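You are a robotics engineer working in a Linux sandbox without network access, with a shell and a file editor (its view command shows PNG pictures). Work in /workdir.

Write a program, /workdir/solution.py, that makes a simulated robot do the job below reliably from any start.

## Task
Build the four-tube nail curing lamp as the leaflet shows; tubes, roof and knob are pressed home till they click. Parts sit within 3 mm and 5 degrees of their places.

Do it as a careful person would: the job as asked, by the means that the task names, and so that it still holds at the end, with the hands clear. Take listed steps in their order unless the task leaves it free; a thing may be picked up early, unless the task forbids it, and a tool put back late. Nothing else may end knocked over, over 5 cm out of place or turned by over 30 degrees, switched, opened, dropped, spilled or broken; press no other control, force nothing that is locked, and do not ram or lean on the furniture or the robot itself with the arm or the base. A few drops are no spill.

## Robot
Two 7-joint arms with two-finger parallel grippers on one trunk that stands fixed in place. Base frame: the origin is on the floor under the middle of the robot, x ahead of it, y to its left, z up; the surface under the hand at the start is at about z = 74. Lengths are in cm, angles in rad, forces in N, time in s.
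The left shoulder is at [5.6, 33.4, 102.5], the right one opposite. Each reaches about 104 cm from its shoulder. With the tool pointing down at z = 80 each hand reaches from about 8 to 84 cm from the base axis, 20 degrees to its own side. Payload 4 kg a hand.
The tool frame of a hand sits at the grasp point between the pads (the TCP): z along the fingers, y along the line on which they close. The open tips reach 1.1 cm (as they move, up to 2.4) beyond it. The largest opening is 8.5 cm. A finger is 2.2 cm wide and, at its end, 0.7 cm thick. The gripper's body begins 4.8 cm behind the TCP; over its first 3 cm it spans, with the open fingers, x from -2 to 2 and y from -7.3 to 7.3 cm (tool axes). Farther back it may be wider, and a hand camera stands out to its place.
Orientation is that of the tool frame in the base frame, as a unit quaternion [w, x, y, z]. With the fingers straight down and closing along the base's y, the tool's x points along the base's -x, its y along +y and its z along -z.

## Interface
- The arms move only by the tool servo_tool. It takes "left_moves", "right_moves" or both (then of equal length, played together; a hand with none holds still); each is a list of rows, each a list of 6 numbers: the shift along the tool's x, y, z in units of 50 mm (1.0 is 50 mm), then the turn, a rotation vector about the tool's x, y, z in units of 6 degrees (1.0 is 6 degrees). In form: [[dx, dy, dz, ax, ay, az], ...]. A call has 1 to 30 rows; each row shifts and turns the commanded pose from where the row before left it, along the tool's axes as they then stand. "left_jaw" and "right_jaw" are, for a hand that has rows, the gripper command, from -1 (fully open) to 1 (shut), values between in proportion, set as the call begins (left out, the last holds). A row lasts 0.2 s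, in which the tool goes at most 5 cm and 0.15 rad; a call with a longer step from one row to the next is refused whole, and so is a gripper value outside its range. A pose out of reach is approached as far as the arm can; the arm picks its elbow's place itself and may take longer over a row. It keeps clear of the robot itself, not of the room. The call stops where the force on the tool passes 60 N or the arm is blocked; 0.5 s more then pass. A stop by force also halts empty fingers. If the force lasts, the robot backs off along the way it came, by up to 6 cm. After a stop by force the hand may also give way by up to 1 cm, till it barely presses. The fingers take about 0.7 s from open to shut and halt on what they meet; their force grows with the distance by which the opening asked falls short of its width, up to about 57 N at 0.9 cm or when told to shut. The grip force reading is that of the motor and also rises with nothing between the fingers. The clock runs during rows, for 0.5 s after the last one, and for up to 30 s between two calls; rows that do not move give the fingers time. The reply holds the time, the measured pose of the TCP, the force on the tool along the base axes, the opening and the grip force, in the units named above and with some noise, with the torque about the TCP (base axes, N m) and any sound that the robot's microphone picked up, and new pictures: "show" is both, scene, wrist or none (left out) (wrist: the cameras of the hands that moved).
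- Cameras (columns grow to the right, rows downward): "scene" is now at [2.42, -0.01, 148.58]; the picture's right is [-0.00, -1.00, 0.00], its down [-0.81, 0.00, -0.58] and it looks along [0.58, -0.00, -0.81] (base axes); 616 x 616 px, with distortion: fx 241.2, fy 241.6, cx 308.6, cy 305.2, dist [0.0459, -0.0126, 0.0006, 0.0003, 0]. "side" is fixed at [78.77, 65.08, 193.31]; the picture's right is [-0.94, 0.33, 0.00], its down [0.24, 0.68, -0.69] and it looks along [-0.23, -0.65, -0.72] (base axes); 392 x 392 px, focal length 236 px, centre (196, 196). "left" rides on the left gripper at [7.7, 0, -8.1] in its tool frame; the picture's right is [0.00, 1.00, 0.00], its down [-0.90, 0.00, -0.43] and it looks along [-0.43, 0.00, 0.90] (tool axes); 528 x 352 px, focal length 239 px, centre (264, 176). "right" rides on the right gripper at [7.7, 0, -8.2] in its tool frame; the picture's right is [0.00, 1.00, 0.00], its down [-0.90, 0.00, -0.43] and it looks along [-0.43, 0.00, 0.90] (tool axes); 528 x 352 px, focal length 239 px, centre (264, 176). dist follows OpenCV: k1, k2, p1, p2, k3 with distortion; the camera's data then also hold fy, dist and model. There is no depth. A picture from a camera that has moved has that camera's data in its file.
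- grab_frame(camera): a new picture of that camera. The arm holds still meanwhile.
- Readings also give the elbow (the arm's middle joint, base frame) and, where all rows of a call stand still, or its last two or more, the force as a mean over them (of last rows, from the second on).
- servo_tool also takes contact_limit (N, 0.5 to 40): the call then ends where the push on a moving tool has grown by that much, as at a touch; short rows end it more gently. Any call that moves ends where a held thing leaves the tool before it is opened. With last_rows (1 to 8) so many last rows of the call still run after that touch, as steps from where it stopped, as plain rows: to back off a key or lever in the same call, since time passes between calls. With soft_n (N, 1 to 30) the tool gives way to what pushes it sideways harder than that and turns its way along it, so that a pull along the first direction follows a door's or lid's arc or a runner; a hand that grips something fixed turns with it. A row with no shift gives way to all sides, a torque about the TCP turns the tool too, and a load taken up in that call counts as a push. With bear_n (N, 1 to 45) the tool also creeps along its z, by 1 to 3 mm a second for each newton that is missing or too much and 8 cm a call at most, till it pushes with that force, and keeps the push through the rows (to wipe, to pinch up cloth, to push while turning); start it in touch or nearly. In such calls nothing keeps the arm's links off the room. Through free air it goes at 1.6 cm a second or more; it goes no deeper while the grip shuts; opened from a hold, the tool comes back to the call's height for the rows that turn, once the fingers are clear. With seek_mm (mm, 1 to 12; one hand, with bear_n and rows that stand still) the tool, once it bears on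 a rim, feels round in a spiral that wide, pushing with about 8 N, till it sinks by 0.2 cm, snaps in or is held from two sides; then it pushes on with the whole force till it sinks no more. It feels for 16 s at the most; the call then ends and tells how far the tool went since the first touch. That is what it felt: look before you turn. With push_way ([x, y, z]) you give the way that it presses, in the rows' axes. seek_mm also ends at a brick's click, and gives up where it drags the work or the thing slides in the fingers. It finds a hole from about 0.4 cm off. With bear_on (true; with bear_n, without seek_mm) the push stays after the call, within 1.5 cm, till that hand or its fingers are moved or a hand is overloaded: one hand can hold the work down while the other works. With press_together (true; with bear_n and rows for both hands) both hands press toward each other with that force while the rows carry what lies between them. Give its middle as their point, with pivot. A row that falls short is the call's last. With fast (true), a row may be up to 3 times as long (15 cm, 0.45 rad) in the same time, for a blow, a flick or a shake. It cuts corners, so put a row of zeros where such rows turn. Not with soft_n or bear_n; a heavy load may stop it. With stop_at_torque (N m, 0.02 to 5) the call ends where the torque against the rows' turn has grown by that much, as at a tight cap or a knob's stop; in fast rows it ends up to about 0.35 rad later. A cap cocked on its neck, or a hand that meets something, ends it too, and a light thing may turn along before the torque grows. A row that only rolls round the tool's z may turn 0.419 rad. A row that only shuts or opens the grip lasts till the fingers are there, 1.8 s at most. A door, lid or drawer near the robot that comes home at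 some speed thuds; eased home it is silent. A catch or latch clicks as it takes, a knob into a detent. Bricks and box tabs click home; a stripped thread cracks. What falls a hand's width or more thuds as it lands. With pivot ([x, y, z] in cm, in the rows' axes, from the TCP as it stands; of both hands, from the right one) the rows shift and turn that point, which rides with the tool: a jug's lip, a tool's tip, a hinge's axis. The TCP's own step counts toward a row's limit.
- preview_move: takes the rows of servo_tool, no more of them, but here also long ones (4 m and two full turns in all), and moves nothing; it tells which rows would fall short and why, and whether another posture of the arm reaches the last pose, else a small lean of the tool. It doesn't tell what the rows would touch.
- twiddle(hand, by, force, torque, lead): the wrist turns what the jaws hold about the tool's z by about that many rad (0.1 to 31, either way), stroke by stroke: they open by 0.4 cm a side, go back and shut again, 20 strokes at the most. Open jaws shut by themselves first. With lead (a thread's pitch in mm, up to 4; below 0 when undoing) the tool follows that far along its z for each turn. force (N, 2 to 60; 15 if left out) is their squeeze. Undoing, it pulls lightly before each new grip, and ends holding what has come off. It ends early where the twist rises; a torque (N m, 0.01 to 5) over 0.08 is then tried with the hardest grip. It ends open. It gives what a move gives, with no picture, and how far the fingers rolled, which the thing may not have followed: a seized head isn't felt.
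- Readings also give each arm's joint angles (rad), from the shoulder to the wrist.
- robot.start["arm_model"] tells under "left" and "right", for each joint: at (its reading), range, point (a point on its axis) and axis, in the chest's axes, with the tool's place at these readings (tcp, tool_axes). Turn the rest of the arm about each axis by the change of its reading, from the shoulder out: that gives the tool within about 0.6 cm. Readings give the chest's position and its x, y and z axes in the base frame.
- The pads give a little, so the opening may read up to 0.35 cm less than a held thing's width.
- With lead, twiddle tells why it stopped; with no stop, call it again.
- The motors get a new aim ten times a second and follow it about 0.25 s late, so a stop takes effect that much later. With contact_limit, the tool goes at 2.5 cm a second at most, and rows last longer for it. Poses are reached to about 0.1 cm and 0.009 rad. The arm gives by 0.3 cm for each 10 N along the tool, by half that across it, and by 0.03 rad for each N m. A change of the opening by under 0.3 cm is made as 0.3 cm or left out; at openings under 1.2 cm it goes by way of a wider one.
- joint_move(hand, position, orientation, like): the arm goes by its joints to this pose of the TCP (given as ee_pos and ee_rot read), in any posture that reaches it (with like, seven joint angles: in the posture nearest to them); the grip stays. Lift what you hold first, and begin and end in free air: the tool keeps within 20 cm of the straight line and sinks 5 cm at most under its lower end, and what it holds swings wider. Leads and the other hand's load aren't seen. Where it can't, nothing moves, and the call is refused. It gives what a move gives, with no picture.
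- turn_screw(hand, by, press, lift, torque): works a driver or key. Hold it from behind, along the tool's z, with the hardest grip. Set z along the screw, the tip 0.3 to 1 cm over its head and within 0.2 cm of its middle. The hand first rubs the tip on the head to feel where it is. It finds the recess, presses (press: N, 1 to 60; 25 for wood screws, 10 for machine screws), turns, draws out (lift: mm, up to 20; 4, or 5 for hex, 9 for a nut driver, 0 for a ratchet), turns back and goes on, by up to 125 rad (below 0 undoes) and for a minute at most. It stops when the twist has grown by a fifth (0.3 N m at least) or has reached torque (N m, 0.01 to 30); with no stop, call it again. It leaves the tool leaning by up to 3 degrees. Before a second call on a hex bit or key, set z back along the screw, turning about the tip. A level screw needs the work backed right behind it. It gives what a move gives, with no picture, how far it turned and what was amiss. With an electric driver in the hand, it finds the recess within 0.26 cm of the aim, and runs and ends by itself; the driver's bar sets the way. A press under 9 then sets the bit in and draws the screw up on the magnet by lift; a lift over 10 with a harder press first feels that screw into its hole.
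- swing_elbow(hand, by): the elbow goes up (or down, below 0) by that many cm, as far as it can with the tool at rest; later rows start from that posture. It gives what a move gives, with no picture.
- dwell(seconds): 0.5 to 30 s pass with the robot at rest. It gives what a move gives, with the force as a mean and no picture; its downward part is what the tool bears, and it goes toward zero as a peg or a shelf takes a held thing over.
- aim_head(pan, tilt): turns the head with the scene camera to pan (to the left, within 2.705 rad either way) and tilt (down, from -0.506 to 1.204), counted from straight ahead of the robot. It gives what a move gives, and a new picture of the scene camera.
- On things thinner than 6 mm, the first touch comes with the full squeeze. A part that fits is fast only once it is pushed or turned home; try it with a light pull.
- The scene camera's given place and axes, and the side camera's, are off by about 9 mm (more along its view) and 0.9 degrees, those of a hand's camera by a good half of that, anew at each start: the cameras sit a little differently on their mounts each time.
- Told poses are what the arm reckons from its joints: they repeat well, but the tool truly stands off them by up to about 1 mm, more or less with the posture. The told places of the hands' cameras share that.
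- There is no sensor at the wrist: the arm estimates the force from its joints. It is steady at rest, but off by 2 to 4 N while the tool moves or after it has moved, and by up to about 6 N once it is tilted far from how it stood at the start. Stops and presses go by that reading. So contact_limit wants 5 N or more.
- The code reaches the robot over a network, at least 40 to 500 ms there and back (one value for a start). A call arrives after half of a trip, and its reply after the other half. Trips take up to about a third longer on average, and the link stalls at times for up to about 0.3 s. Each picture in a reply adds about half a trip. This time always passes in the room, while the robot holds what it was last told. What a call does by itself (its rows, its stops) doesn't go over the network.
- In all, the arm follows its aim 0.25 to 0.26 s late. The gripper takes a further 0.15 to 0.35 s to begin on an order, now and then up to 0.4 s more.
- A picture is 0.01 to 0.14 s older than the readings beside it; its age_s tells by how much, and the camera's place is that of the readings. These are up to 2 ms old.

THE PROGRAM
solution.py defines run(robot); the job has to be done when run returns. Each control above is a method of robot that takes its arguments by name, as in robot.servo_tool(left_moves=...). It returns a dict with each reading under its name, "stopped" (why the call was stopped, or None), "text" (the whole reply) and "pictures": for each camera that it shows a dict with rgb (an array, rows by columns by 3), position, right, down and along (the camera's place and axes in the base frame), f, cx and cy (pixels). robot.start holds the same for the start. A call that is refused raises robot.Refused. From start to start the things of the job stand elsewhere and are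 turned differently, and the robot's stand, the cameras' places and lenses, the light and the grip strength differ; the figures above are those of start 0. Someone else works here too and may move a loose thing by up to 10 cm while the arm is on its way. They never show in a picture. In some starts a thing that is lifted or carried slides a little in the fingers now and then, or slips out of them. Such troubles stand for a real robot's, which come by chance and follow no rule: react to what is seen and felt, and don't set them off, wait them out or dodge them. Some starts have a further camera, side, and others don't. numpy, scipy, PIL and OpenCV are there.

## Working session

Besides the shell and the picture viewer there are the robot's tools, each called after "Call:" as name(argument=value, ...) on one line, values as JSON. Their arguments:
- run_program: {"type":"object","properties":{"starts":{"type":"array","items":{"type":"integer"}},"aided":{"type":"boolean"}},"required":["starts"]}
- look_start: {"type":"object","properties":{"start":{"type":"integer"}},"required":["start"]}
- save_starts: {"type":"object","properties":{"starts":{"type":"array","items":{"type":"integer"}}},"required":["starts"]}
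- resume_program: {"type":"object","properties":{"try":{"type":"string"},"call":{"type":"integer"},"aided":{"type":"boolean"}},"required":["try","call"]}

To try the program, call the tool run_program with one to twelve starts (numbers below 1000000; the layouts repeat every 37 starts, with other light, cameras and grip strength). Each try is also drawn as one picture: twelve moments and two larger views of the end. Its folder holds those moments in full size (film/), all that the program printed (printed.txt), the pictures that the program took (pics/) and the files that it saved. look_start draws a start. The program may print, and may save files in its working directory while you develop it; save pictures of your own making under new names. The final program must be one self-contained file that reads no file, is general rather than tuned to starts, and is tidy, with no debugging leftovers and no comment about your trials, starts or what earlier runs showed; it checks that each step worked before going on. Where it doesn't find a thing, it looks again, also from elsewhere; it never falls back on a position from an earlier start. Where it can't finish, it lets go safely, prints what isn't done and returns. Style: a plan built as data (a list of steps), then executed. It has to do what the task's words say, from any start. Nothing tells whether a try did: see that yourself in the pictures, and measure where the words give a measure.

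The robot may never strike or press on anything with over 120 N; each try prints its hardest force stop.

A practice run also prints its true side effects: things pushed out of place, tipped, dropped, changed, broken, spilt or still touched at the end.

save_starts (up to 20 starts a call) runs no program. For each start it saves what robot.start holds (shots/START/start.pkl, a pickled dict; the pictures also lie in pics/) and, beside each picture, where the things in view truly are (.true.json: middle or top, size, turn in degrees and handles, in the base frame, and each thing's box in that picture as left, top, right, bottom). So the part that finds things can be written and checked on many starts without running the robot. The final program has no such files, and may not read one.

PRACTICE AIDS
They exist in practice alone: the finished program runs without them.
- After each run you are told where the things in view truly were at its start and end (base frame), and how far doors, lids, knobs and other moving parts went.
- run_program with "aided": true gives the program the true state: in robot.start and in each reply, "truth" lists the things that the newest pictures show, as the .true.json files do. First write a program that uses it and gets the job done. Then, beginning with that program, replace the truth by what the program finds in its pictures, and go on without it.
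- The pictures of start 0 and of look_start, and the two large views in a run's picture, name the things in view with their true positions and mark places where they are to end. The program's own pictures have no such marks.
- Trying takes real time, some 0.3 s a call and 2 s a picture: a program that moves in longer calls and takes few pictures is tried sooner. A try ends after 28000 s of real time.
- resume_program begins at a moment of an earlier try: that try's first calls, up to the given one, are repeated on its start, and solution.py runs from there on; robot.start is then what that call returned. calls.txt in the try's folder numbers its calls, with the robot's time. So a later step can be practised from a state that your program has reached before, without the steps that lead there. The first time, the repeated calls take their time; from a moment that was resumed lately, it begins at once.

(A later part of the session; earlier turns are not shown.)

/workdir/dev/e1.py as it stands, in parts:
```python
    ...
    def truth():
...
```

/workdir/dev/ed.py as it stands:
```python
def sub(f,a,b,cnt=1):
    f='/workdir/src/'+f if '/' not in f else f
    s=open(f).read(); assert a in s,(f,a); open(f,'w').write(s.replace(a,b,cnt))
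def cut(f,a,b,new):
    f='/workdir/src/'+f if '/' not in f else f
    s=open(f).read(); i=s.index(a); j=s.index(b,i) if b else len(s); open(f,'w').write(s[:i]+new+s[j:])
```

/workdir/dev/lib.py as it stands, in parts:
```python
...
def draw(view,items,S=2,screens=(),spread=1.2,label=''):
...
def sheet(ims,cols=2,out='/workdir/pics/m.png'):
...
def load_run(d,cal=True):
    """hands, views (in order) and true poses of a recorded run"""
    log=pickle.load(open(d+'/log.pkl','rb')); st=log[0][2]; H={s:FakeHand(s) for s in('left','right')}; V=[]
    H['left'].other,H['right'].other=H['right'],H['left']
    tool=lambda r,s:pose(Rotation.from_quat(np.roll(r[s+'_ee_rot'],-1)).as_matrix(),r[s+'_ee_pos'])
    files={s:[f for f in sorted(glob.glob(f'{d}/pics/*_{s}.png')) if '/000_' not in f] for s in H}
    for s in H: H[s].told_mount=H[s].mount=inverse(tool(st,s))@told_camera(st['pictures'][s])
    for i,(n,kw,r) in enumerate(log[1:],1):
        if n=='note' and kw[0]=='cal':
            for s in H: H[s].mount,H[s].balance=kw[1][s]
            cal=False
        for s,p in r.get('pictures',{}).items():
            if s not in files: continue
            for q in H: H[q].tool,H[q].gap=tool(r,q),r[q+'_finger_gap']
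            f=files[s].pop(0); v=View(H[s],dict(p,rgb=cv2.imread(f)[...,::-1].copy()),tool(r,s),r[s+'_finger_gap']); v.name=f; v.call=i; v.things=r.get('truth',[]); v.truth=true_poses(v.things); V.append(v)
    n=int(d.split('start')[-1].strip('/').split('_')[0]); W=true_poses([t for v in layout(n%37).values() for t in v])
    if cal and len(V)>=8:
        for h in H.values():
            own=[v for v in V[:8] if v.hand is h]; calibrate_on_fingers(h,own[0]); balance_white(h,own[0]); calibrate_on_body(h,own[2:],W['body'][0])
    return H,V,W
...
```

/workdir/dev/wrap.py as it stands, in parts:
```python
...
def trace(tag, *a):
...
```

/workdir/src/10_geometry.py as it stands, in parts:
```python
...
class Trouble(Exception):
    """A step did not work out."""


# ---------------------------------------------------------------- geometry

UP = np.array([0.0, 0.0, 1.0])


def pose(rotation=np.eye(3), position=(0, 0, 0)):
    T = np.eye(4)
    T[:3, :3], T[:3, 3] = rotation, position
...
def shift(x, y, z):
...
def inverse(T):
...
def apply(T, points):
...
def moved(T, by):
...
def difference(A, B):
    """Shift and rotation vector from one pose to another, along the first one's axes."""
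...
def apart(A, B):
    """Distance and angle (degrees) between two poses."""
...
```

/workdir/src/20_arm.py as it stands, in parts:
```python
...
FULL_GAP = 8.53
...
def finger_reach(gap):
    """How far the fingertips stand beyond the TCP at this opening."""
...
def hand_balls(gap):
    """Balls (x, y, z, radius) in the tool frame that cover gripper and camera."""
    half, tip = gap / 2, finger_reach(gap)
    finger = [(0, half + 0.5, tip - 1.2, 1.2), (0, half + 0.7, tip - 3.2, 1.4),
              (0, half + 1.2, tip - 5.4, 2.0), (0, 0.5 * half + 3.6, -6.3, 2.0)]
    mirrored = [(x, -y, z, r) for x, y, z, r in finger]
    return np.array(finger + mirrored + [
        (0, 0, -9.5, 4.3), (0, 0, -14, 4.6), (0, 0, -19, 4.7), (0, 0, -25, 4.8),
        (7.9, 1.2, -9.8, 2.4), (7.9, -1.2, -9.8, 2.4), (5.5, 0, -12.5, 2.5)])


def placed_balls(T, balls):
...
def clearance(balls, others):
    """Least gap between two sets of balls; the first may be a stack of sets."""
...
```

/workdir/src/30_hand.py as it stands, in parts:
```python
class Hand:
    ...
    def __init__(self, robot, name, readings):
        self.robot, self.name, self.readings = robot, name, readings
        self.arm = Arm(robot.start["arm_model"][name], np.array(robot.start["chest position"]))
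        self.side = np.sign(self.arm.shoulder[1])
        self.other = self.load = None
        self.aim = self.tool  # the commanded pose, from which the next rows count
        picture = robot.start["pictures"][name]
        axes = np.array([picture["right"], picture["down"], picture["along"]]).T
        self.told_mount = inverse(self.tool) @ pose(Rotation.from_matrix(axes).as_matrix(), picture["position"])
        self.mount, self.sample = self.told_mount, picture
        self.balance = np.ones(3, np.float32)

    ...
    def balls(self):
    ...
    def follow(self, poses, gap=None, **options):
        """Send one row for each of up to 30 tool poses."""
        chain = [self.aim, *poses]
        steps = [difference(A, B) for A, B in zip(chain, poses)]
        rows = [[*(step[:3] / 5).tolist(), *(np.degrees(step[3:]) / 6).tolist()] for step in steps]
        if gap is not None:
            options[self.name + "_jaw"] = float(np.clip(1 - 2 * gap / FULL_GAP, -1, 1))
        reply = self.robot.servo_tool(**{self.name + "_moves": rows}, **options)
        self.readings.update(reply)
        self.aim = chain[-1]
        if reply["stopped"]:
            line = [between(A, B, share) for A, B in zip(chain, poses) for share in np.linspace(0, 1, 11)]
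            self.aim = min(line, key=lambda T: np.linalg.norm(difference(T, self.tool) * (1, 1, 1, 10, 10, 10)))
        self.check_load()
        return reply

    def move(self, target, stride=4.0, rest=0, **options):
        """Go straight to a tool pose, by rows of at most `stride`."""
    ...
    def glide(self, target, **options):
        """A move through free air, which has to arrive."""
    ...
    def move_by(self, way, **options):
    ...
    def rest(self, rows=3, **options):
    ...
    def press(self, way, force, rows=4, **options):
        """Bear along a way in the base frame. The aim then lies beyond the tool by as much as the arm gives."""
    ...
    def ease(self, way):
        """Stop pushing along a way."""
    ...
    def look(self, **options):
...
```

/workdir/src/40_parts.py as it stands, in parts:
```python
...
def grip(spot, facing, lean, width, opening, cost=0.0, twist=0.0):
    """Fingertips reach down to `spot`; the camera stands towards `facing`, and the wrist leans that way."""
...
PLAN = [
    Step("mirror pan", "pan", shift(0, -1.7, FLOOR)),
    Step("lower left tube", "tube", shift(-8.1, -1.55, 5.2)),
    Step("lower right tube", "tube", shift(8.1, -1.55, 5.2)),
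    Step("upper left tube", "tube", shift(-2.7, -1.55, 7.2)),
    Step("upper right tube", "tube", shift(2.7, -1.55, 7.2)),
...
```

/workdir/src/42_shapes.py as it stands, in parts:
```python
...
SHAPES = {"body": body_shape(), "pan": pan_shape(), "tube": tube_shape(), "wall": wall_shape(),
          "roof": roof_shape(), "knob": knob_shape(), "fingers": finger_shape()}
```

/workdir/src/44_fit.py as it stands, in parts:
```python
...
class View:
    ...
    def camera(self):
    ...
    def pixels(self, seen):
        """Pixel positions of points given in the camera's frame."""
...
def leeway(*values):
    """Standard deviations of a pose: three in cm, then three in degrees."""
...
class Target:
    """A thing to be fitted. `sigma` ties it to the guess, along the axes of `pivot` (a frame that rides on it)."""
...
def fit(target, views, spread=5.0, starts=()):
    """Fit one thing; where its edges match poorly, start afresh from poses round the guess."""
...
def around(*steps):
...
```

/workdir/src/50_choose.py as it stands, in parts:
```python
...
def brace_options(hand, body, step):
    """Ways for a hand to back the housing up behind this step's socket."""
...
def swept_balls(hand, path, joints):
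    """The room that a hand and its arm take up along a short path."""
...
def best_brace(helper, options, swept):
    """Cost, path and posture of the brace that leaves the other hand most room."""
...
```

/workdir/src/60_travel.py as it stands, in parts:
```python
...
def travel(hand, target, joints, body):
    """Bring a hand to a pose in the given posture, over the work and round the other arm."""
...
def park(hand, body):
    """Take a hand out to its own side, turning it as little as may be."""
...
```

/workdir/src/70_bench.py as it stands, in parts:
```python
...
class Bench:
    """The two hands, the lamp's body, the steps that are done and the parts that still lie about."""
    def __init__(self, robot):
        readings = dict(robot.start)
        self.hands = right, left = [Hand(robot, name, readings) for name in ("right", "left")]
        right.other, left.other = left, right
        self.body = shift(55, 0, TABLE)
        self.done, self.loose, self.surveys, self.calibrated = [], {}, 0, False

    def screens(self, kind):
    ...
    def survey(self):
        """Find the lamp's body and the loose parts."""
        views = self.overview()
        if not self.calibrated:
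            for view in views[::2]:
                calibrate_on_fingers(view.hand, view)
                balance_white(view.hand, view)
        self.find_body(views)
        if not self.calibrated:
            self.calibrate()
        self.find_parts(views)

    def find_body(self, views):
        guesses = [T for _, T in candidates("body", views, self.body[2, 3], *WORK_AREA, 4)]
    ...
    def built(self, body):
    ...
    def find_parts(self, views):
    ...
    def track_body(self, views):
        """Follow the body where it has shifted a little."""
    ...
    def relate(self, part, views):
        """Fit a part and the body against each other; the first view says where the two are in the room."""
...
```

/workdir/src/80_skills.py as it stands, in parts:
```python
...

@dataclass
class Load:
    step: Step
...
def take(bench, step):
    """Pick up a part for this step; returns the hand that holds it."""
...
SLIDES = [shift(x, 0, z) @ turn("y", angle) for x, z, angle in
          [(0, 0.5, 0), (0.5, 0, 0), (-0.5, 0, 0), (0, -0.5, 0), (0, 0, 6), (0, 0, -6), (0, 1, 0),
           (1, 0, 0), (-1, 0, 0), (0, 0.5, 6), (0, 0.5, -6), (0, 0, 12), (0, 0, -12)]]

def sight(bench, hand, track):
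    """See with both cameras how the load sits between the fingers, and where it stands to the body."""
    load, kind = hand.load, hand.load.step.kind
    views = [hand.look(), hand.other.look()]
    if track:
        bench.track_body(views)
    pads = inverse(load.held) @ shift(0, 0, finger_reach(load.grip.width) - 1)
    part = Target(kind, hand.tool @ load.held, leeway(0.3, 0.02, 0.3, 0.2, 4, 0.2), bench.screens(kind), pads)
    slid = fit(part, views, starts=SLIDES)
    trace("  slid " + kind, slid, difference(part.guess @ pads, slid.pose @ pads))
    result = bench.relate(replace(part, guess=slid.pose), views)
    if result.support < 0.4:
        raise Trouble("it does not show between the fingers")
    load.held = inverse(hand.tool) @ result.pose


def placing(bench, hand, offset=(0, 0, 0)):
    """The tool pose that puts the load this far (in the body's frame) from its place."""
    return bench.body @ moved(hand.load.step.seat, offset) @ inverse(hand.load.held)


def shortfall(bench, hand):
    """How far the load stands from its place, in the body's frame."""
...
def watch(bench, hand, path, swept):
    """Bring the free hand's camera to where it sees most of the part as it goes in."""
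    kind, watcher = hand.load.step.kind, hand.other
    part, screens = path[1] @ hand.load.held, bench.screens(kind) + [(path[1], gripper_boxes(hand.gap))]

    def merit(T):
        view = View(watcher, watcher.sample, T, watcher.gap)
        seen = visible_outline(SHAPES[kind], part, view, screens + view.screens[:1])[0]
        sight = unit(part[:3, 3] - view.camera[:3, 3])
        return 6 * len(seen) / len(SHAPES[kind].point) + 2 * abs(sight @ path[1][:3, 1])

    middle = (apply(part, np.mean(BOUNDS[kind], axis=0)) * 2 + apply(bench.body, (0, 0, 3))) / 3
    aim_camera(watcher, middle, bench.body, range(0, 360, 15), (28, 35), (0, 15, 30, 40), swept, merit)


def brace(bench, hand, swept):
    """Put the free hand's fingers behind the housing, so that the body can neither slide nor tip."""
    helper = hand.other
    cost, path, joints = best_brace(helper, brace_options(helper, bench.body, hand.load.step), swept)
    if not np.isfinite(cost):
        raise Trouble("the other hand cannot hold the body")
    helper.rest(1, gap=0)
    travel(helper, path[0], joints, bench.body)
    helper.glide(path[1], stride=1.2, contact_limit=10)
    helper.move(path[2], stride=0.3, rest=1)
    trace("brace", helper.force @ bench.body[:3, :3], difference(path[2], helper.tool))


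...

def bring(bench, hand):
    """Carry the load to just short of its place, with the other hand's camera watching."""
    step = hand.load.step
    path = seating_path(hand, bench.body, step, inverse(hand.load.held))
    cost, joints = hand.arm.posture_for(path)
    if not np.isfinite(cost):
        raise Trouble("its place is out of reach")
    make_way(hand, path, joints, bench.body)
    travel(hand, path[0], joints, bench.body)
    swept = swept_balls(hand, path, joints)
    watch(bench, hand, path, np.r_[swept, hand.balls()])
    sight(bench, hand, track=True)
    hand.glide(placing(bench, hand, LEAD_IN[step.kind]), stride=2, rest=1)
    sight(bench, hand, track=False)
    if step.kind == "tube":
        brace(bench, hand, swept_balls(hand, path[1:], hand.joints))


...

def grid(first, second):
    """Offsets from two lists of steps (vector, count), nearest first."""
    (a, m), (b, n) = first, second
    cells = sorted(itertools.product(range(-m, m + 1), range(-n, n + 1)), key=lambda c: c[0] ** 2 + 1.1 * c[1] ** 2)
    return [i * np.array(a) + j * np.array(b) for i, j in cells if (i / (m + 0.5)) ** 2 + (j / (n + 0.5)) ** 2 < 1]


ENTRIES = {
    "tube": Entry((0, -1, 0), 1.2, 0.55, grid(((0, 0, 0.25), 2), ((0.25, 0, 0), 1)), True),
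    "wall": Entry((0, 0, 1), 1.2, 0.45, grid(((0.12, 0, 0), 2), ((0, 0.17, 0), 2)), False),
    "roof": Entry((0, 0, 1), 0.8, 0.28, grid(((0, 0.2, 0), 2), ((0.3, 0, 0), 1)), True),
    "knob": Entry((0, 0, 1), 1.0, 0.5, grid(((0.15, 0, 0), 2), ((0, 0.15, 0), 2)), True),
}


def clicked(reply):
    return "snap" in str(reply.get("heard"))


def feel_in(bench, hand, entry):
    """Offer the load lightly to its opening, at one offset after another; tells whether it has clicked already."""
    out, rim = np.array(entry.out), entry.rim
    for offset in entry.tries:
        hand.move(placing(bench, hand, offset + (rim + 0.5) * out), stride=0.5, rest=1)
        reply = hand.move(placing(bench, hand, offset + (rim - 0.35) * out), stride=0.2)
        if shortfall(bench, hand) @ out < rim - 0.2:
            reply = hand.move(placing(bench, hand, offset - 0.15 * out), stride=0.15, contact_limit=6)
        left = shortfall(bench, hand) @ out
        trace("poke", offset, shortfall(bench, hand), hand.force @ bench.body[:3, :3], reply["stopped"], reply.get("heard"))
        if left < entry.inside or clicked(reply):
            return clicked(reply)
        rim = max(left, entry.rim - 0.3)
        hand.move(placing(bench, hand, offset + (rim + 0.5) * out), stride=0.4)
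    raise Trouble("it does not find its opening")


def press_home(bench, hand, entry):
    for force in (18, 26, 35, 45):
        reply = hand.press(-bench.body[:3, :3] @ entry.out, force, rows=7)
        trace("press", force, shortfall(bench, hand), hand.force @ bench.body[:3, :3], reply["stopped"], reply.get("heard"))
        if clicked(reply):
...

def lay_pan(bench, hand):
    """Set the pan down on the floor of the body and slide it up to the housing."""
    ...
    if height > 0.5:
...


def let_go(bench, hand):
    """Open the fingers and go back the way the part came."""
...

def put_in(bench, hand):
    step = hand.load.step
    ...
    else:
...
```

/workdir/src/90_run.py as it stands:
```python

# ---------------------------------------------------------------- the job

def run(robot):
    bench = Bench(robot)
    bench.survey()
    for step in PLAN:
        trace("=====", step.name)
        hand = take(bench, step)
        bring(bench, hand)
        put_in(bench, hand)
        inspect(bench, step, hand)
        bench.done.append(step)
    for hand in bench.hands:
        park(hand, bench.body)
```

```bash
cd /workdir && cat $(ls -d runs/* | tail -1)/out.txt | grep -v route
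```

```text
 22  54.1 recognise pan sup 0.90 n195 ERR [ 0.06 -0.01 -0.07] -0.2 tilt 3.8/4
 24  56.9 recognise pan sup 0.84 n120 ERR [ 0.04 -0.07 -0.11] -0.2 tilt 3.5/4
 24  56.9 part pan [ 43.76 -41.57  75.18] h-172.1 t3.6 ERR [ 0.03 -0.04 -0.12] -0.1 tilt 3.6/4
 35  78.6 track body sup 0.91 n311 ERR [-0.03  0.02 -0.06] -0.2
 35  78.6   slid pan sup 0.58 n243 [-0.10 -0.01  0.47][-0.03  0.14 -0.03] ERR [ 0.20  0.01  0.16] 0.0 tilt 0.4/1
 35  78.6   relate body sup 0.92 n311 ERR [-0.03  0.02 -0.05] -0.1
 35  78.6   relate pan sup 0.60 n242 [ 0.00 -0.01  0.01][ 0.02 -0.02  0.02] ERR [ 0.20  0.00  0.17] 0.0 tilt 0.4/1
 38  82.9   slid pan sup 0.69 n215 [ 0.26  0.01  0.05][ 0.00  0.21 -0.02] ERR [-0.07 -0.02  0.16] 0.1 tilt 0.4/2
 38  82.9   relate body sup 0.93 n312 ERR [-0.02 -0.01 -0.05] -0.1
 38  82.9   relate pan sup 0.69 n215 [ 0.01  0.00 -0.00][-0.00 -0.13  0.01] ERR [-0.06 -0.02  0.16] 0.1 tilt 0.2/2
 40  86.8 pan down [-0.14 -0.55  0.04] [-1.70 -1.60 -0.70] 
 42  89.3 pan in [-0.07  0.05  0.14] [-1.10 -0.50 -0.80] 
 43  90.9 released [-2.70 -0.91 -0.60] [ 0.01 -0.01  0.03][-0.04 -0.00  0.10] 
 48  97.2 track body sup 0.88 n588 ERR [-0.03  0.02 -0.05] -0.1
 48  97.2   relate body sup 0.90 n588 ERR [-0.02  0.02 -0.04] -0.0
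 48  97.2   relate pan sup 0.73 n407 [-0.00 -0.00  0.01][-0.14 -0.06  0.02] ERR [-0.18 -0.03 -0.01] 0.1 tilt 0.5/0
 48  97.2 inspect pan sup 0.73 n407 [-0.15 -0.05  0.03][-0.45  0.12  0.09] ERR [-0.18 -0.03 -0.01] 0.1 tilt 0.5/0
 54 110.8 recognise tube sup 0.77 n82 ERR [-0.06  0.03 -0.07] -0.4 tilt 0.1/0
 56 113.7 recognise tube sup 0.77 n88 ERR [-0.05  0.09 -0.06] -0.4 tilt 0.1/0
 56 113.7 part tube [ 53.74  27.06  75.75] h-90.4 t0.2 ERR [-0.06  0.04 -0.05] -0.4 tilt 0.2/0
 60 120.5 taken 
 66 132.2 track body sup 0.73 n440 ERR [-0.03 -0.03 -0.05] -0.0
 66 132.2   slid tube sup 0.69 n195 [ 0.05 -0.01 -0.10][-0.03  0.04 -0.08] ERR [-0.07 -0.11  0.04] 0.1 tilt 0.0/0
 66 132.2   relate body sup 0.73 n441 ERR [-0.03 -0.04 -0.05] -0.0
 66 132.2   relate tube sup 0.69 n195 [ 0.00  0.01  0.00][-0.06 -0.00 -0.01] ERR [-0.07 -0.10  0.05] 0.1 tilt 0.1/0
 69 137.0   slid tube sup 0.70 n182 [ 0.00  0.00 -0.02][-0.01 -0.51  0.00] ERR [-0.01 -0.08 -0.00] 0.1 tilt 0.4/0
 69 137.0   relate body sup 0.82 n294 ERR [-0.02 -0.05 -0.03] -0.0
 69 137.0   relate tube sup 0.73 n181 [-0.01 -0.02  0.07][-0.64  0.02 -0.08] ERR [-0.02 -0.11  0.07] -0.0 tilt 0.2/0
 74 147.9 brace [-1.50  1.60 -1.30] [ 0.02  0.04 -0.02][ 0.24 -0.05 -0.06] 
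 76 147.9 before [-0.00 -2.31 -0.01] [ 0 -1  2]   true [-0.00 -2.25 -0.10] body [ 0.00  0.00  0.00] H [-1  2 -1] 0.00 
 78 151.4 0.00 0.00 touch [ 0.04 -1.01  0.08] [ 0 -2  0] S  
 80 153.2       press [ 0.02 -0.19  0.10] [ -3 -10   4]   true [-0.00 -0.15  0.00] body [ 0.00  0.00  0.00] H [-1  1 -1] 0.01 
 83 158.7 0.00 0.15 touch [ 0.00 -0.20  0.10] [-1 -2  0] S  
 85 160.5       press [ 0.02 -0.06  0.14] [ -4 -11   2]   true [-0.00 -0.05  0.00] body [ 0.00  0.10  0.00] H [-1  2  0] 0.13 
 88 165.0 0.00 -0.15 touch [ 0.01 -1.18 -0.11] [-1 -2  1] S  
 90 166.8       press [ 0.01 -0.22  0.05] [-1 -3  5]   true [-0.00 -0.25 -0.10] body [ 0.00  0.10  0.00] H [-1  1  0] 0.11 
 93 171.8 0.00 0.30 touch [ 0.01 -1.14  0.25] [-1 -3  0] S  
 95 173.6       press [-0.02 -0.05  0.16] [-1 -6 -2]   true [-0.00 -0.05  0.00] body [ 0.00  0.10  0.00] H [-2  2  0] 0.14 
 98 178.7 0.00 -0.30 touch [-0.01 -1.27 -0.30] [ 0 -1  1] S  
100 180.5       press [ 0.15 -1.03 -0.28] [ -2 -11   3]   true [ 0.35 -1.29 -0.40] body [-0.10  0.20 -0.99] H [-3  2 -2] 0.24 
103 185.4 0.20 0.00 touch [ 0.23 -0.52  0.05] [ 0 -1  1] S  
105 187.2       press [ 0.26 -0.48  0.12] [ -3 -12   3]   true [ 0.44 -0.78  0.00] body [-0.10  0.20 -0.99] H [-3  2 -1] 0.29 
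108 192.3 -0.40 0.00 touch [-0.36 -0.43  0.04] [-1 -2  1] S  
110 194.2       press [-0.29 -0.27  0.12] [ -2 -11   4]   true [-0.06 -0.69 -0.10] body [-0.20  0.30 -0.99] H [-3  1  0] 0.42 
113 198.8 0.00 0.50 touch [ 0.03 -0.82  0.48] [-1 -4 -1] S  
115 200.7       press [ 0.15 -0.73  0.51] [ -3 -10   1]   true [ 0.39 -1.22  0.40] body [-0.20  0.30 -1.99] H [-2  2 -2] 0.50 
118 205.5 0.00 -0.50 touch [ 0.01 -0.75 -0.53] [-1 -2  1] S  
120 207.3       press [ 0.08 -0.66 -0.49] [ -2 -10   2]   true [ 0.39 -1.22 -0.60] body [-0.20  0.40 -1.99] H [-4  2 -3] 0.60 
124 212.2 final [-0.03  0.36  0.08] [-3 -1  1]   true [ 0.26 -0.22 -0.10] body [-0.20  0.40 -1.99] H [-3  3 -2] 0.60 
126 214.2 press 14 [-0.01  0.51  0.15] [ -7 -14   4]   true [ 0.25 -0.12  0.00] body [-0.20  0.40 -1.99] H [-4  4 -2] 0.66 
128 216.2 press 18 [-0.03  0.87  0.15] [ -7 -15   6]  snap true [ 0.05  0.07  0.00] body [-0.10  0.60 -1.99] H [-2  7 -2] 0.88 
130 217.4 eased [-0.08  0.84  0.15] [-4 -8  4]   true [ 0.05 -0.03  0.00] body [-0.10  0.60 -1.99] H [-1  6 -1] 0.86 
133 220.5 unbraced [-0.06  0.84  0.15] [-4 -7  4]   true [ 0.05 -0.03  0.00] body [-0.10  0.60 -1.99] H [-2 -1 -2] 1.94 
134 223.0 released [-0.60 -0.40  0.40] [-0.02  0.01 -0.11][ 0.22  0.78  1.58] 
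139 228.7 track body sup 0.73 n293 ERR [-0.04 -0.09 -0.02] -0.0
139 228.7   relate body sup 0.76 n296 ERR [-0.05 -0.07 -0.02] -0.1
139 228.7   relate tube sup 0.92 n93 [ 0.01 -0.07  0.08][-0.23  0.10  0.04] ERR [ 0.01 -0.21  0.20] -0.4 tilt 0.6/0
139 228.7 inspect tube sup 0.92 n93 [ 0.01 -0.18  0.22][-0.54  0.19 -0.29] ERR [ 0.01 -0.21  0.20] -0.4 tilt 0.6/0
```

```bash
cd /workdir && cat > dev/v2.py <<'EOF'
exec(open('/workdir/dev/lib.py').read())
# v2.py run kind scale calls...   overlay of the TRUE poses
H,V,W=load_run('runs/'+sys.argv[1]); kinds=sys.argv[2].split(','); S=float(sys.argv[3]); ims=[]
for v in V:
    if str(v.call) in sys.argv[4:]:
        body=v.truth.get('body',W['body'])[0]
        items=[(k,T,[(body,SHAPES['body'].boxes)]*(k!='body')) for k in kinds for T in v.truth.get(k,[])]
        ims.append(draw(v,items,S))
print([(v.call,v.hand.name[0]) for v in V]); sheet(ims)
EOF
python dev/v2.py 022_start4 pan 1.5 37 38 47 48
```

```text
Traceback (most recent call last):
  File "/workdir/dev/v2.py", line 3, in <module>
    H,V,W=load_run('runs/'+sys.argv[1]); kinds=sys.argv[2].split(','); S=float(sys.argv[3]); ims=[]
          ~~~~~~~~^^^^^^^^^^^^^^^^^^^^^
  File "<string>", line 36, in load_run
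  File "<string>", line 27, in <lambda>
KeyError: 'left_ee_rot'
```

View /workdir/pics/m.png

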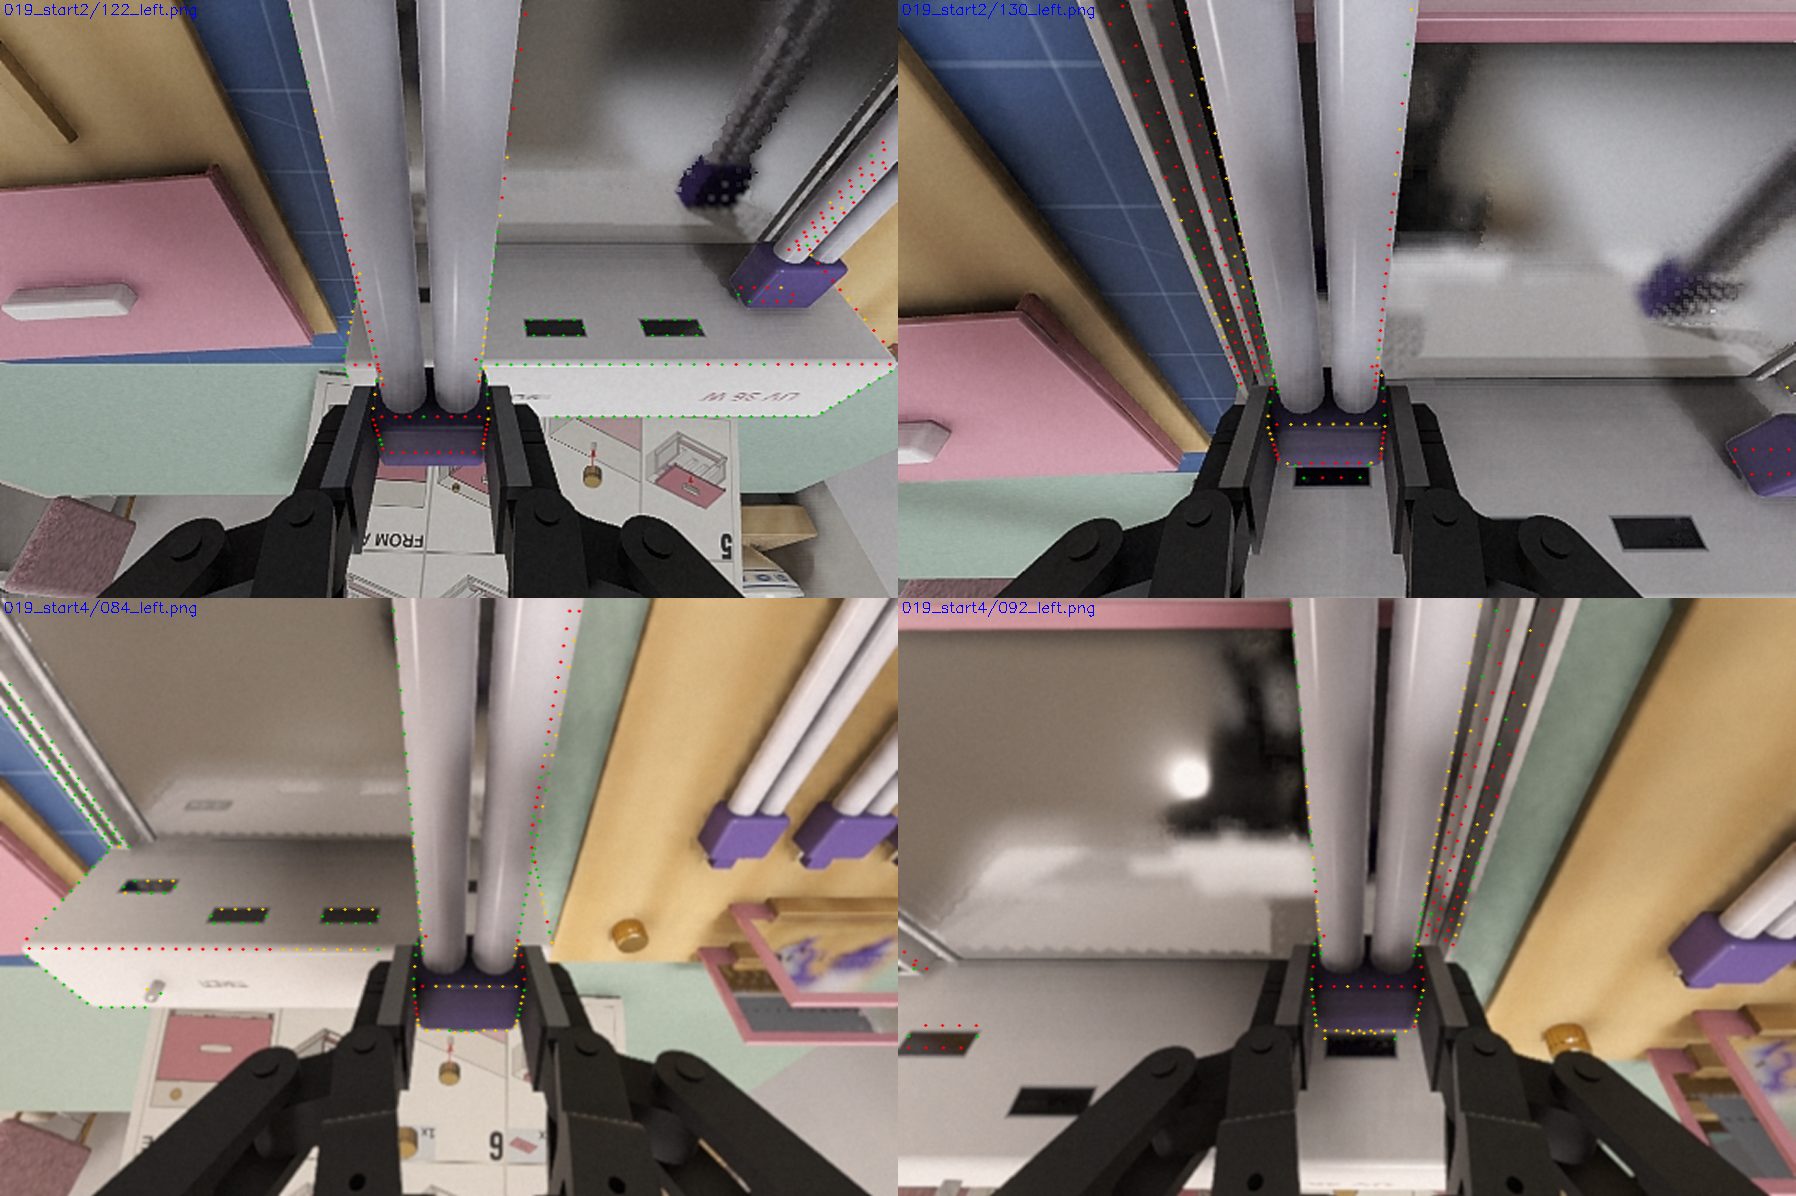

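```bash
cd /workdir && python - <<'EOF'
exec(open('/workdir/dev/ed.py').read())
sub('/workdir/dev/lib.py',"            if s not in files: continue\n","            if s not in files: continue\n            if 'left_ee_rot' not in r: files[s].pop(0); continue\n")
EOF
rm pics/m.png; python dev/v2.py 022_start4 pan 1.4 37 38 47 48
```

```text
[(2, 'r'), (4, 'r'), (6, 'l'), (8, 'l'), (11, 'l'), (13, 'l'), (16, 'r'), (18, 'r'), (22, 'r'), (24, 'r'), (34, 'r'), (35, 'l'), (37, 'r'), (38, 'l'), (47, 'r'), (48, 'l'), (54, 'l'), (56, 'l'), (65, 'l'), (66, 'r'), (68, 'l'), (69, 'r'), (138, 'l'), (139, 'r')]
```

View /workdir/pics/m.png

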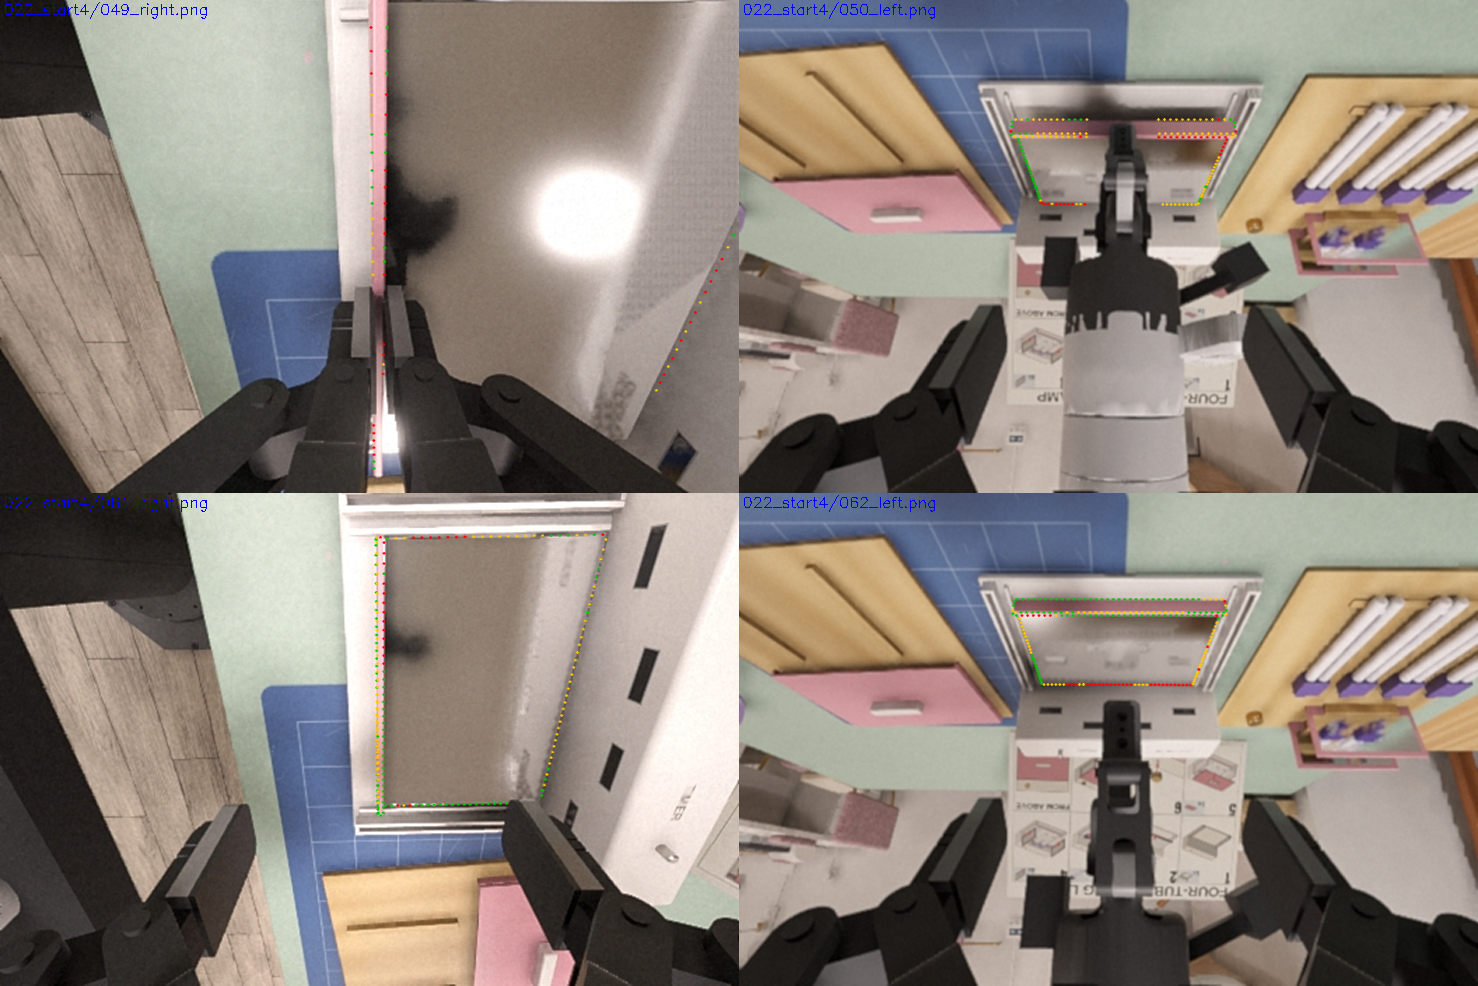

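```bash
cd /workdir && cat > dev/v3.py <<'EOF'
exec(open('/workdir/dev/lib.py').read())
H,V,W=load_run('runs/022_start4'); body=W['body'][0]; ims=[]
# rectified crops of the front corner of the plate, on the plane y=-8.4 (front view) and z=1.1 (top view)
for call in (11,13,16,18,47):
    v=[v for v in V if v.call==call][0]; eye=apply(inverse(body),v.camera[:3,3]); print(call,eye)
    for sx in (-1,1):
        c=v.pixels(apply(inverse(v.camera)@body,(sx*10,-7.5,1.3))); S=9; w=22
        M=np.array([[S,0,S*(w-c[0])],[0,S,S*(w-c[1])]]); im=cv2.warpAffine(v.raw[...,::-1].copy(),M,(2*w*S,2*w*S),flags=cv2.INTER_CUBIC)
        for p,col in (((9.5,-8.4,1.1),(0,0,255)),((10,-8.4,1.1),(0,160,0)),((10,-8.4,1.6),(255,0,0)),((10.65,-10.25,1.1),(0,0,0)),((10.65,-10.25,2.3),(0,0,0))):
            q=v.pixels(apply(inverse(v.camera)@body,(sx*p[0],p[1],p[2]))); cv2.circle(im,tuple((M@np.r_[q,1]).astype(int)),3,col,-1)
        ims.append(im)
sheet(ims[0::2]+ims[1::2],5)
EOF
python dev/v3.py
```

```text
11 [  0.54 -16.14  26.60]
13 [-0.41  0.55 31.52]
16 [ 0.42 -6.75 30.34]
18 [-6.37 -2.16 30.35]
47 [-7.43 -9.07 23.82]
```

View /workdir/pics/m.png

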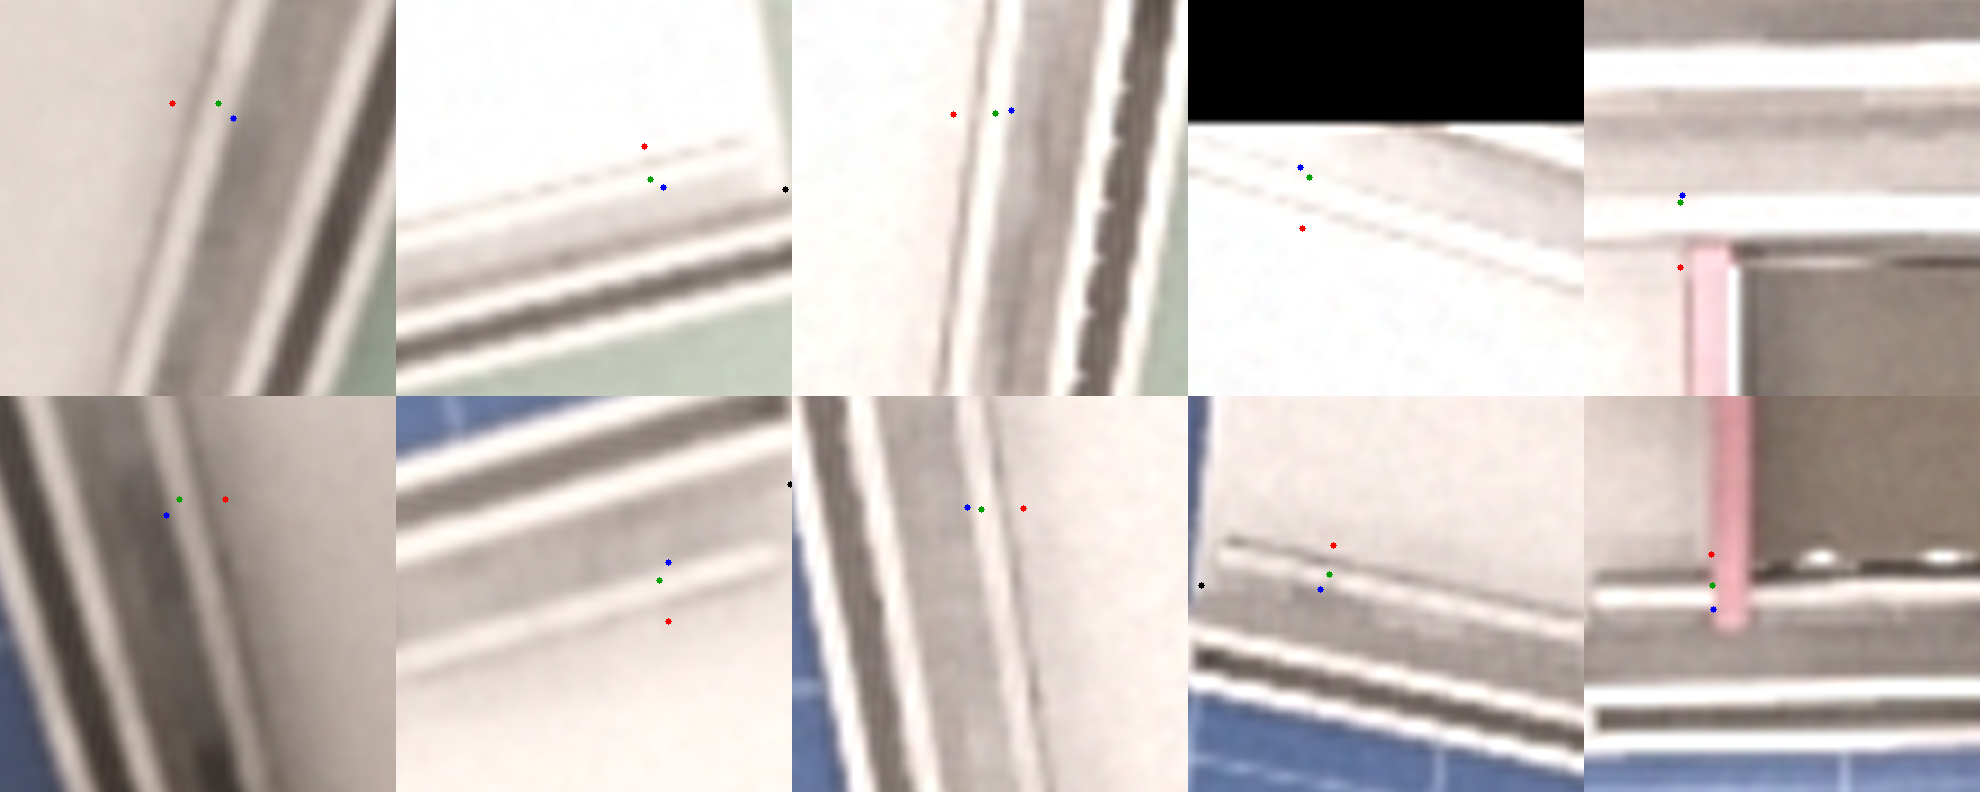

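```bash
cd /workdir && python - <<'EOF'
exec(open('/workdir/dev/ed.py').read())
sub('20_arm.py',"(5.5, 0, -12.5, 2.5)])","(5.5, 0, -12.5, 2.5), (-3.8, 0, -11.5, 2.9)])")
sub('30_hand.py',"        self.other = self.load = None\n","        self.other = self.load = None\n        self.clicked = False\n")
sub('30_hand.py',"        self.readings.update(reply)\n        self.aim = chain[-1]\n","        self.readings.update(reply)\n        self.clicked |= \"snap\" in str(reply.get(\"heard\"))\n        self.aim = chain[-1]\n")
f='80_skills.py'
cut(f,'def sight(','def placing','''def sight(bench, hand, track):
    """See with both cameras how the load sits between the fingers, and where it stands to the body."""
    load, kind = hand.load, hand.load.step.kind
    views = [hand.look(), hand.other.look()]
    if track:
        bench.track_body(views)
    pads, sag = inverse(load.held) @ shift(0, 0, finger_reach(load.grip.width) - 1), 1.5 if kind == "pan" else 0.2
    firm = Target(kind, hand.tool @ load.held, leeway(0.02, 0.02, 0.02, sag, 0.5, 0.2), bench.screens(kind), pads)
    loose = replace(firm, sigma=leeway(0.3, 0.02, 0.3, sag, 4, 0.2))
    kept, slid = fit(firm, views, 2.5), fit(loose, views, starts=SLIDES)
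    trace("  kept " + kind, kept)
    trace("  slid " + kind, slid, difference(firm.guess @ pads, slid.pose @ pads))
    result = bench.relate(replace(loose, guess=slid.pose) if slid.support > kept.support + 0.04 else firm, views)
    if result.support < 0.4:
        raise Trouble("it does not show between the fingers")
    load.held = inverse(hand.tool) @ result.pose


''')
cut(f,'def brace(','def bring','''def brace(bench, hand):
    """Put the free hand's fingers behind the housing, so that the body can neither slide nor tip."""
    helper, swept = hand.other, swept_balls(hand, [hand.aim, placing(bench, hand)], hand.joints)
    cost, path, joints = best_brace(helper, brace_options(helper, bench.body, hand.load.step), swept)
    if not np.isfinite(cost):
        raise Trouble("the other hand cannot hold the body")
    helper.rest(1, gap=0)
    travel(helper, path[0], joints, bench.body)
    helper.glide(path[1], stride=1.2, contact_limit=10)
    helper.move(path[2], stride=0.3, rest=1)
    trace("brace", helper.force @ bench.body[:3, :3], difference(path[2], helper.tool))


def unbrace(bench, helper):
    helper.move_by(1.5 * bench.body[:3, 1], stride=0.4)
    helper.move_by(6 * UP, stride=2)


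''')
sub(f,'''    if step.kind == "tube":
        brace(bench, hand, swept_balls(hand, path[1:], hand.joints))
''','')
sub(f,'''    swept = swept_balls(hand, path, joints)
    watch(bench, hand, path, np.r_[swept, hand.balls()])
''','''    watch(bench, hand, path, np.r_[swept_balls(hand, path, joints), hand.balls()])
''')
sub(f,'''    part, screens = path[1]''','''    if watcher.gap < FULL_GAP - 1:
        watcher.rest(1, gap=FULL_GAP)
    part, screens = path[1]''')
cut(f,'@dataclass\nclass Entry','def lay_pan','''def grid(first, second):
    """Offsets from two lists of steps (vector, count), nearest first."""
    (a, m), (b, n) = first, second
    cells = sorted(itertools.product(range(-m, m + 1), range(-n, n + 1)), key=lambda c: c[0] ** 2 + 1.1 * c[1] ** 2)
    return [i * np.array(a) + j * np.array(b) for i, j in cells if (i / (m + 0.5)) ** 2 + (j / (n + 0.5)) ** 2 < 1]


# Sideways offsets at which a part is offered to its opening, the likeliest first.
TRIES = {"tube": grid(((0, 0, 0.3), 1), ((0.3, 0, 0), 1))[:5], "wall": grid(((0.12, 0, 0), 2), ((0, 0.17, 0), 2)),
         "roof": grid(((0, 0.2, 0), 2), ((0.3, 0, 0), 1)), "knob": grid(((0.15, 0, 0), 2), ((0, 0.15, 0), 2))}

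# Heights over its place at which a part meets the rim of its opening, and from which on it is inside.
ENTRY = {"wall": (1.2, 0.45), "roof": (0.8, 0.28), "knob": (1.0, 0.5)}


def press_home(bench, hand, way):
    for force in (20, 28, 36, 45):
        if not hand.clicked:
            hand.press(way, force, rows=7)
            trace("press", force, shortfall(bench, hand), hand.force @ bench.body[:3, :3], hand.clicked)
    hand.ease(way)
    if not hand.clicked:
        raise Trouble("it did not click")


def plug_in(bench, hand):
    """Offer a tube to its socket and press it home against the other hand."""
    helper, way = hand.other, bench.body[:3, 1]
    try:
        brace(bench, hand)
        body, braced = bench.body, helper.tool
        for offset in TRIES["tube"]:
            hand.move(placing(bench, hand, offset + (0, -1.9, 0)), stride=0.5)
            hand.move(placing(bench, hand, offset + (0, -1.35, 0)), stride=0.3)
            hand.press(way, 12, rows=7)
            bench.body = moved(body, way * (way @ (helper.tool - braced)[:3, 3]))
            trace("offer", offset, shortfall(bench, hand), hand.force @ bench.body[:3, :3], hand.clicked)
            if hand.clicked or shortfall(bench, hand)[1] > -1:
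                return press_home(bench, hand, way)
            hand.move(placing(bench, hand, offset + (0, -1.9, 0)), stride=0.5)
        raise Trouble("it does not find its socket")
    finally:
        if not hand.clicked:
            hand.move_by(-2.5 * way, stride=0.4)
        unbrace(bench, helper)


def feel_in(bench, hand):
    """Lower the load lightly into its opening, at one offset after another."""
    kind = hand.load.step.kind
    rim, inside = ENTRY[kind]
    for offset in TRIES[kind]:
        hand.move(placing(bench, hand, offset + (rim + 0.5) * UP), stride=0.5, rest=1)
        hand.move(placing(bench, hand, offset + (rim - 0.35) * UP), stride=0.2)
        if shortfall(bench, hand)[2] < rim - 0.2:
            hand.move(placing(bench, hand, offset - 0.15 * UP), stride=0.15, contact_limit=6)
        height = shortfall(bench, hand)[2]
        trace("poke", offset, shortfall(bench, hand), hand.force @ bench.body[:3, :3], hand.readings["stopped"], hand.clicked)
        if height < inside or hand.clicked:
            return
        rim = max(height, ENTRY[kind][0] - 0.3)
        hand.move(placing(bench, hand, offset + (rim + 0.5) * UP), stride=0.4)
    raise Trouble("it does not find its opening")


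def stand_in(bench, hand):
    feel_in(bench, hand)
    hand.ease(-UP)


def press_on(bench, hand):
    feel_in(bench, hand)
    press_home(bench, hand, -UP)


''')
cut(f,'def put_in',None,'''PUT_IN = {"pan": lay_pan, "tube": plug_in, "wall": stand_in, "roof": press_on, "knob": press_on}


def inspect(bench, step, hand):
    """Check that the part sits in its place. One that doesn't counts as loose again."""
    if clearance(placed_balls(hand.tool, hand_balls(FULL_GAP)), hand.other.balls()) > 2:
        hand.rest(1, gap=FULL_GAP)
    views = [hand.look()] + [hand.other.look()] * (step.kind != "tube")
    bench.track_body(views)
    part = Target(step.kind, bench.body @ step.seat, leeway(0.3, 0.3, 0.15, 1, 1, 0.01 if step.kind == "knob" else 2),
                  bench.screens(step.kind))
    result = bench.relate(replace(part, guess=fit(part, views, starts=around(0.5)).pose), views)
    trace("inspect " + step.kind, result, difference(bench.body @ step.seat, result.pose))
    distance, angle = apart(bench.body @ step.seat, result.pose)
    if result.support < 0.4:
        raise Trouble("it does not show in its place")
    if distance > 0.3 or angle > 4:
        raise Misplaced(result.pose)
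''')
sub('10_geometry.py','''    """A step did not work out."""
''','''    """A step did not work out."""


class Misplaced(Trouble):
    """A part was let go, but sits beside its place."""

    def __init__(self, where):
        super().__init__("it sits beside its place")
        self.where = where
''')
sub(f,'''    """Check that the part sits in its place. One that doesn't counts as loose again."""''','''    """Check that a part sits in its place."""''')
open('/workdir/src/90_run.py','w').write('''

# ---------------------------------------------------------------- the job

ATTEMPTS = 6


def attempt(bench, step):
    hand = bench.carrier or take(bench, step)
    bring(bench, hand)
    hand.clicked = False
    PUT_IN[step.kind](bench, hand)
    let_go(bench, hand)
    try:
        inspect(bench, step, hand)
    except Trouble as trouble:
        trace("inspect failed", str(trouble))
        if not hand.clicked:
            raise


def carry_out(bench, step):
    """Do one step; after any trouble, look at the work afresh and try again."""
    for _ in range(ATTEMPTS):
        try:
            if bench.in_doubt:
                bench.survey()
            attempt(bench, step)
            bench.done.append(step)
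            return True
        except Misplaced as trouble:
            trace("TROUBLE", str(trouble))
            print(f"{step.name}: {trouble}")
            bench.loose[step.kind] = [trouble.where]
        except Trouble as trouble:
            trace("TROUBLE", str(trouble))
            print(f"{step.name}: {trouble}")
            bench.in_doubt = True
    return False


def run(robot):
    bench = Bench(robot)
    for step in PLAN:
        trace("=====", step.name)
        if not carry_out(bench, step):
            break
    for hand in bench.hands:
        park(hand, bench.body)
    left = [step.name for step in PLAN[len(bench.done):]]
    print("Not done: " + ", ".join(left) if left else "The lamp is built.")
''')
sub('70_bench.py','''        self.done, self.loose, self.surveys, self.calibrated = [], {}, 0, False
''','''        self.done, self.loose, self.surveys = [], {}, 0
        self.calibrated, self.in_doubt = False, True

    @property
    def carrier(self):
        return next((hand for hand in self.hands if hand.load), None)
''')
sub('70_bench.py','''        self.find_parts(views)

''','''        if not self.carrier:
            self.find_parts(views)
        self.in_doubt = False

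''')
EOF
dev/mk.sh
```

```text
(no output)
```

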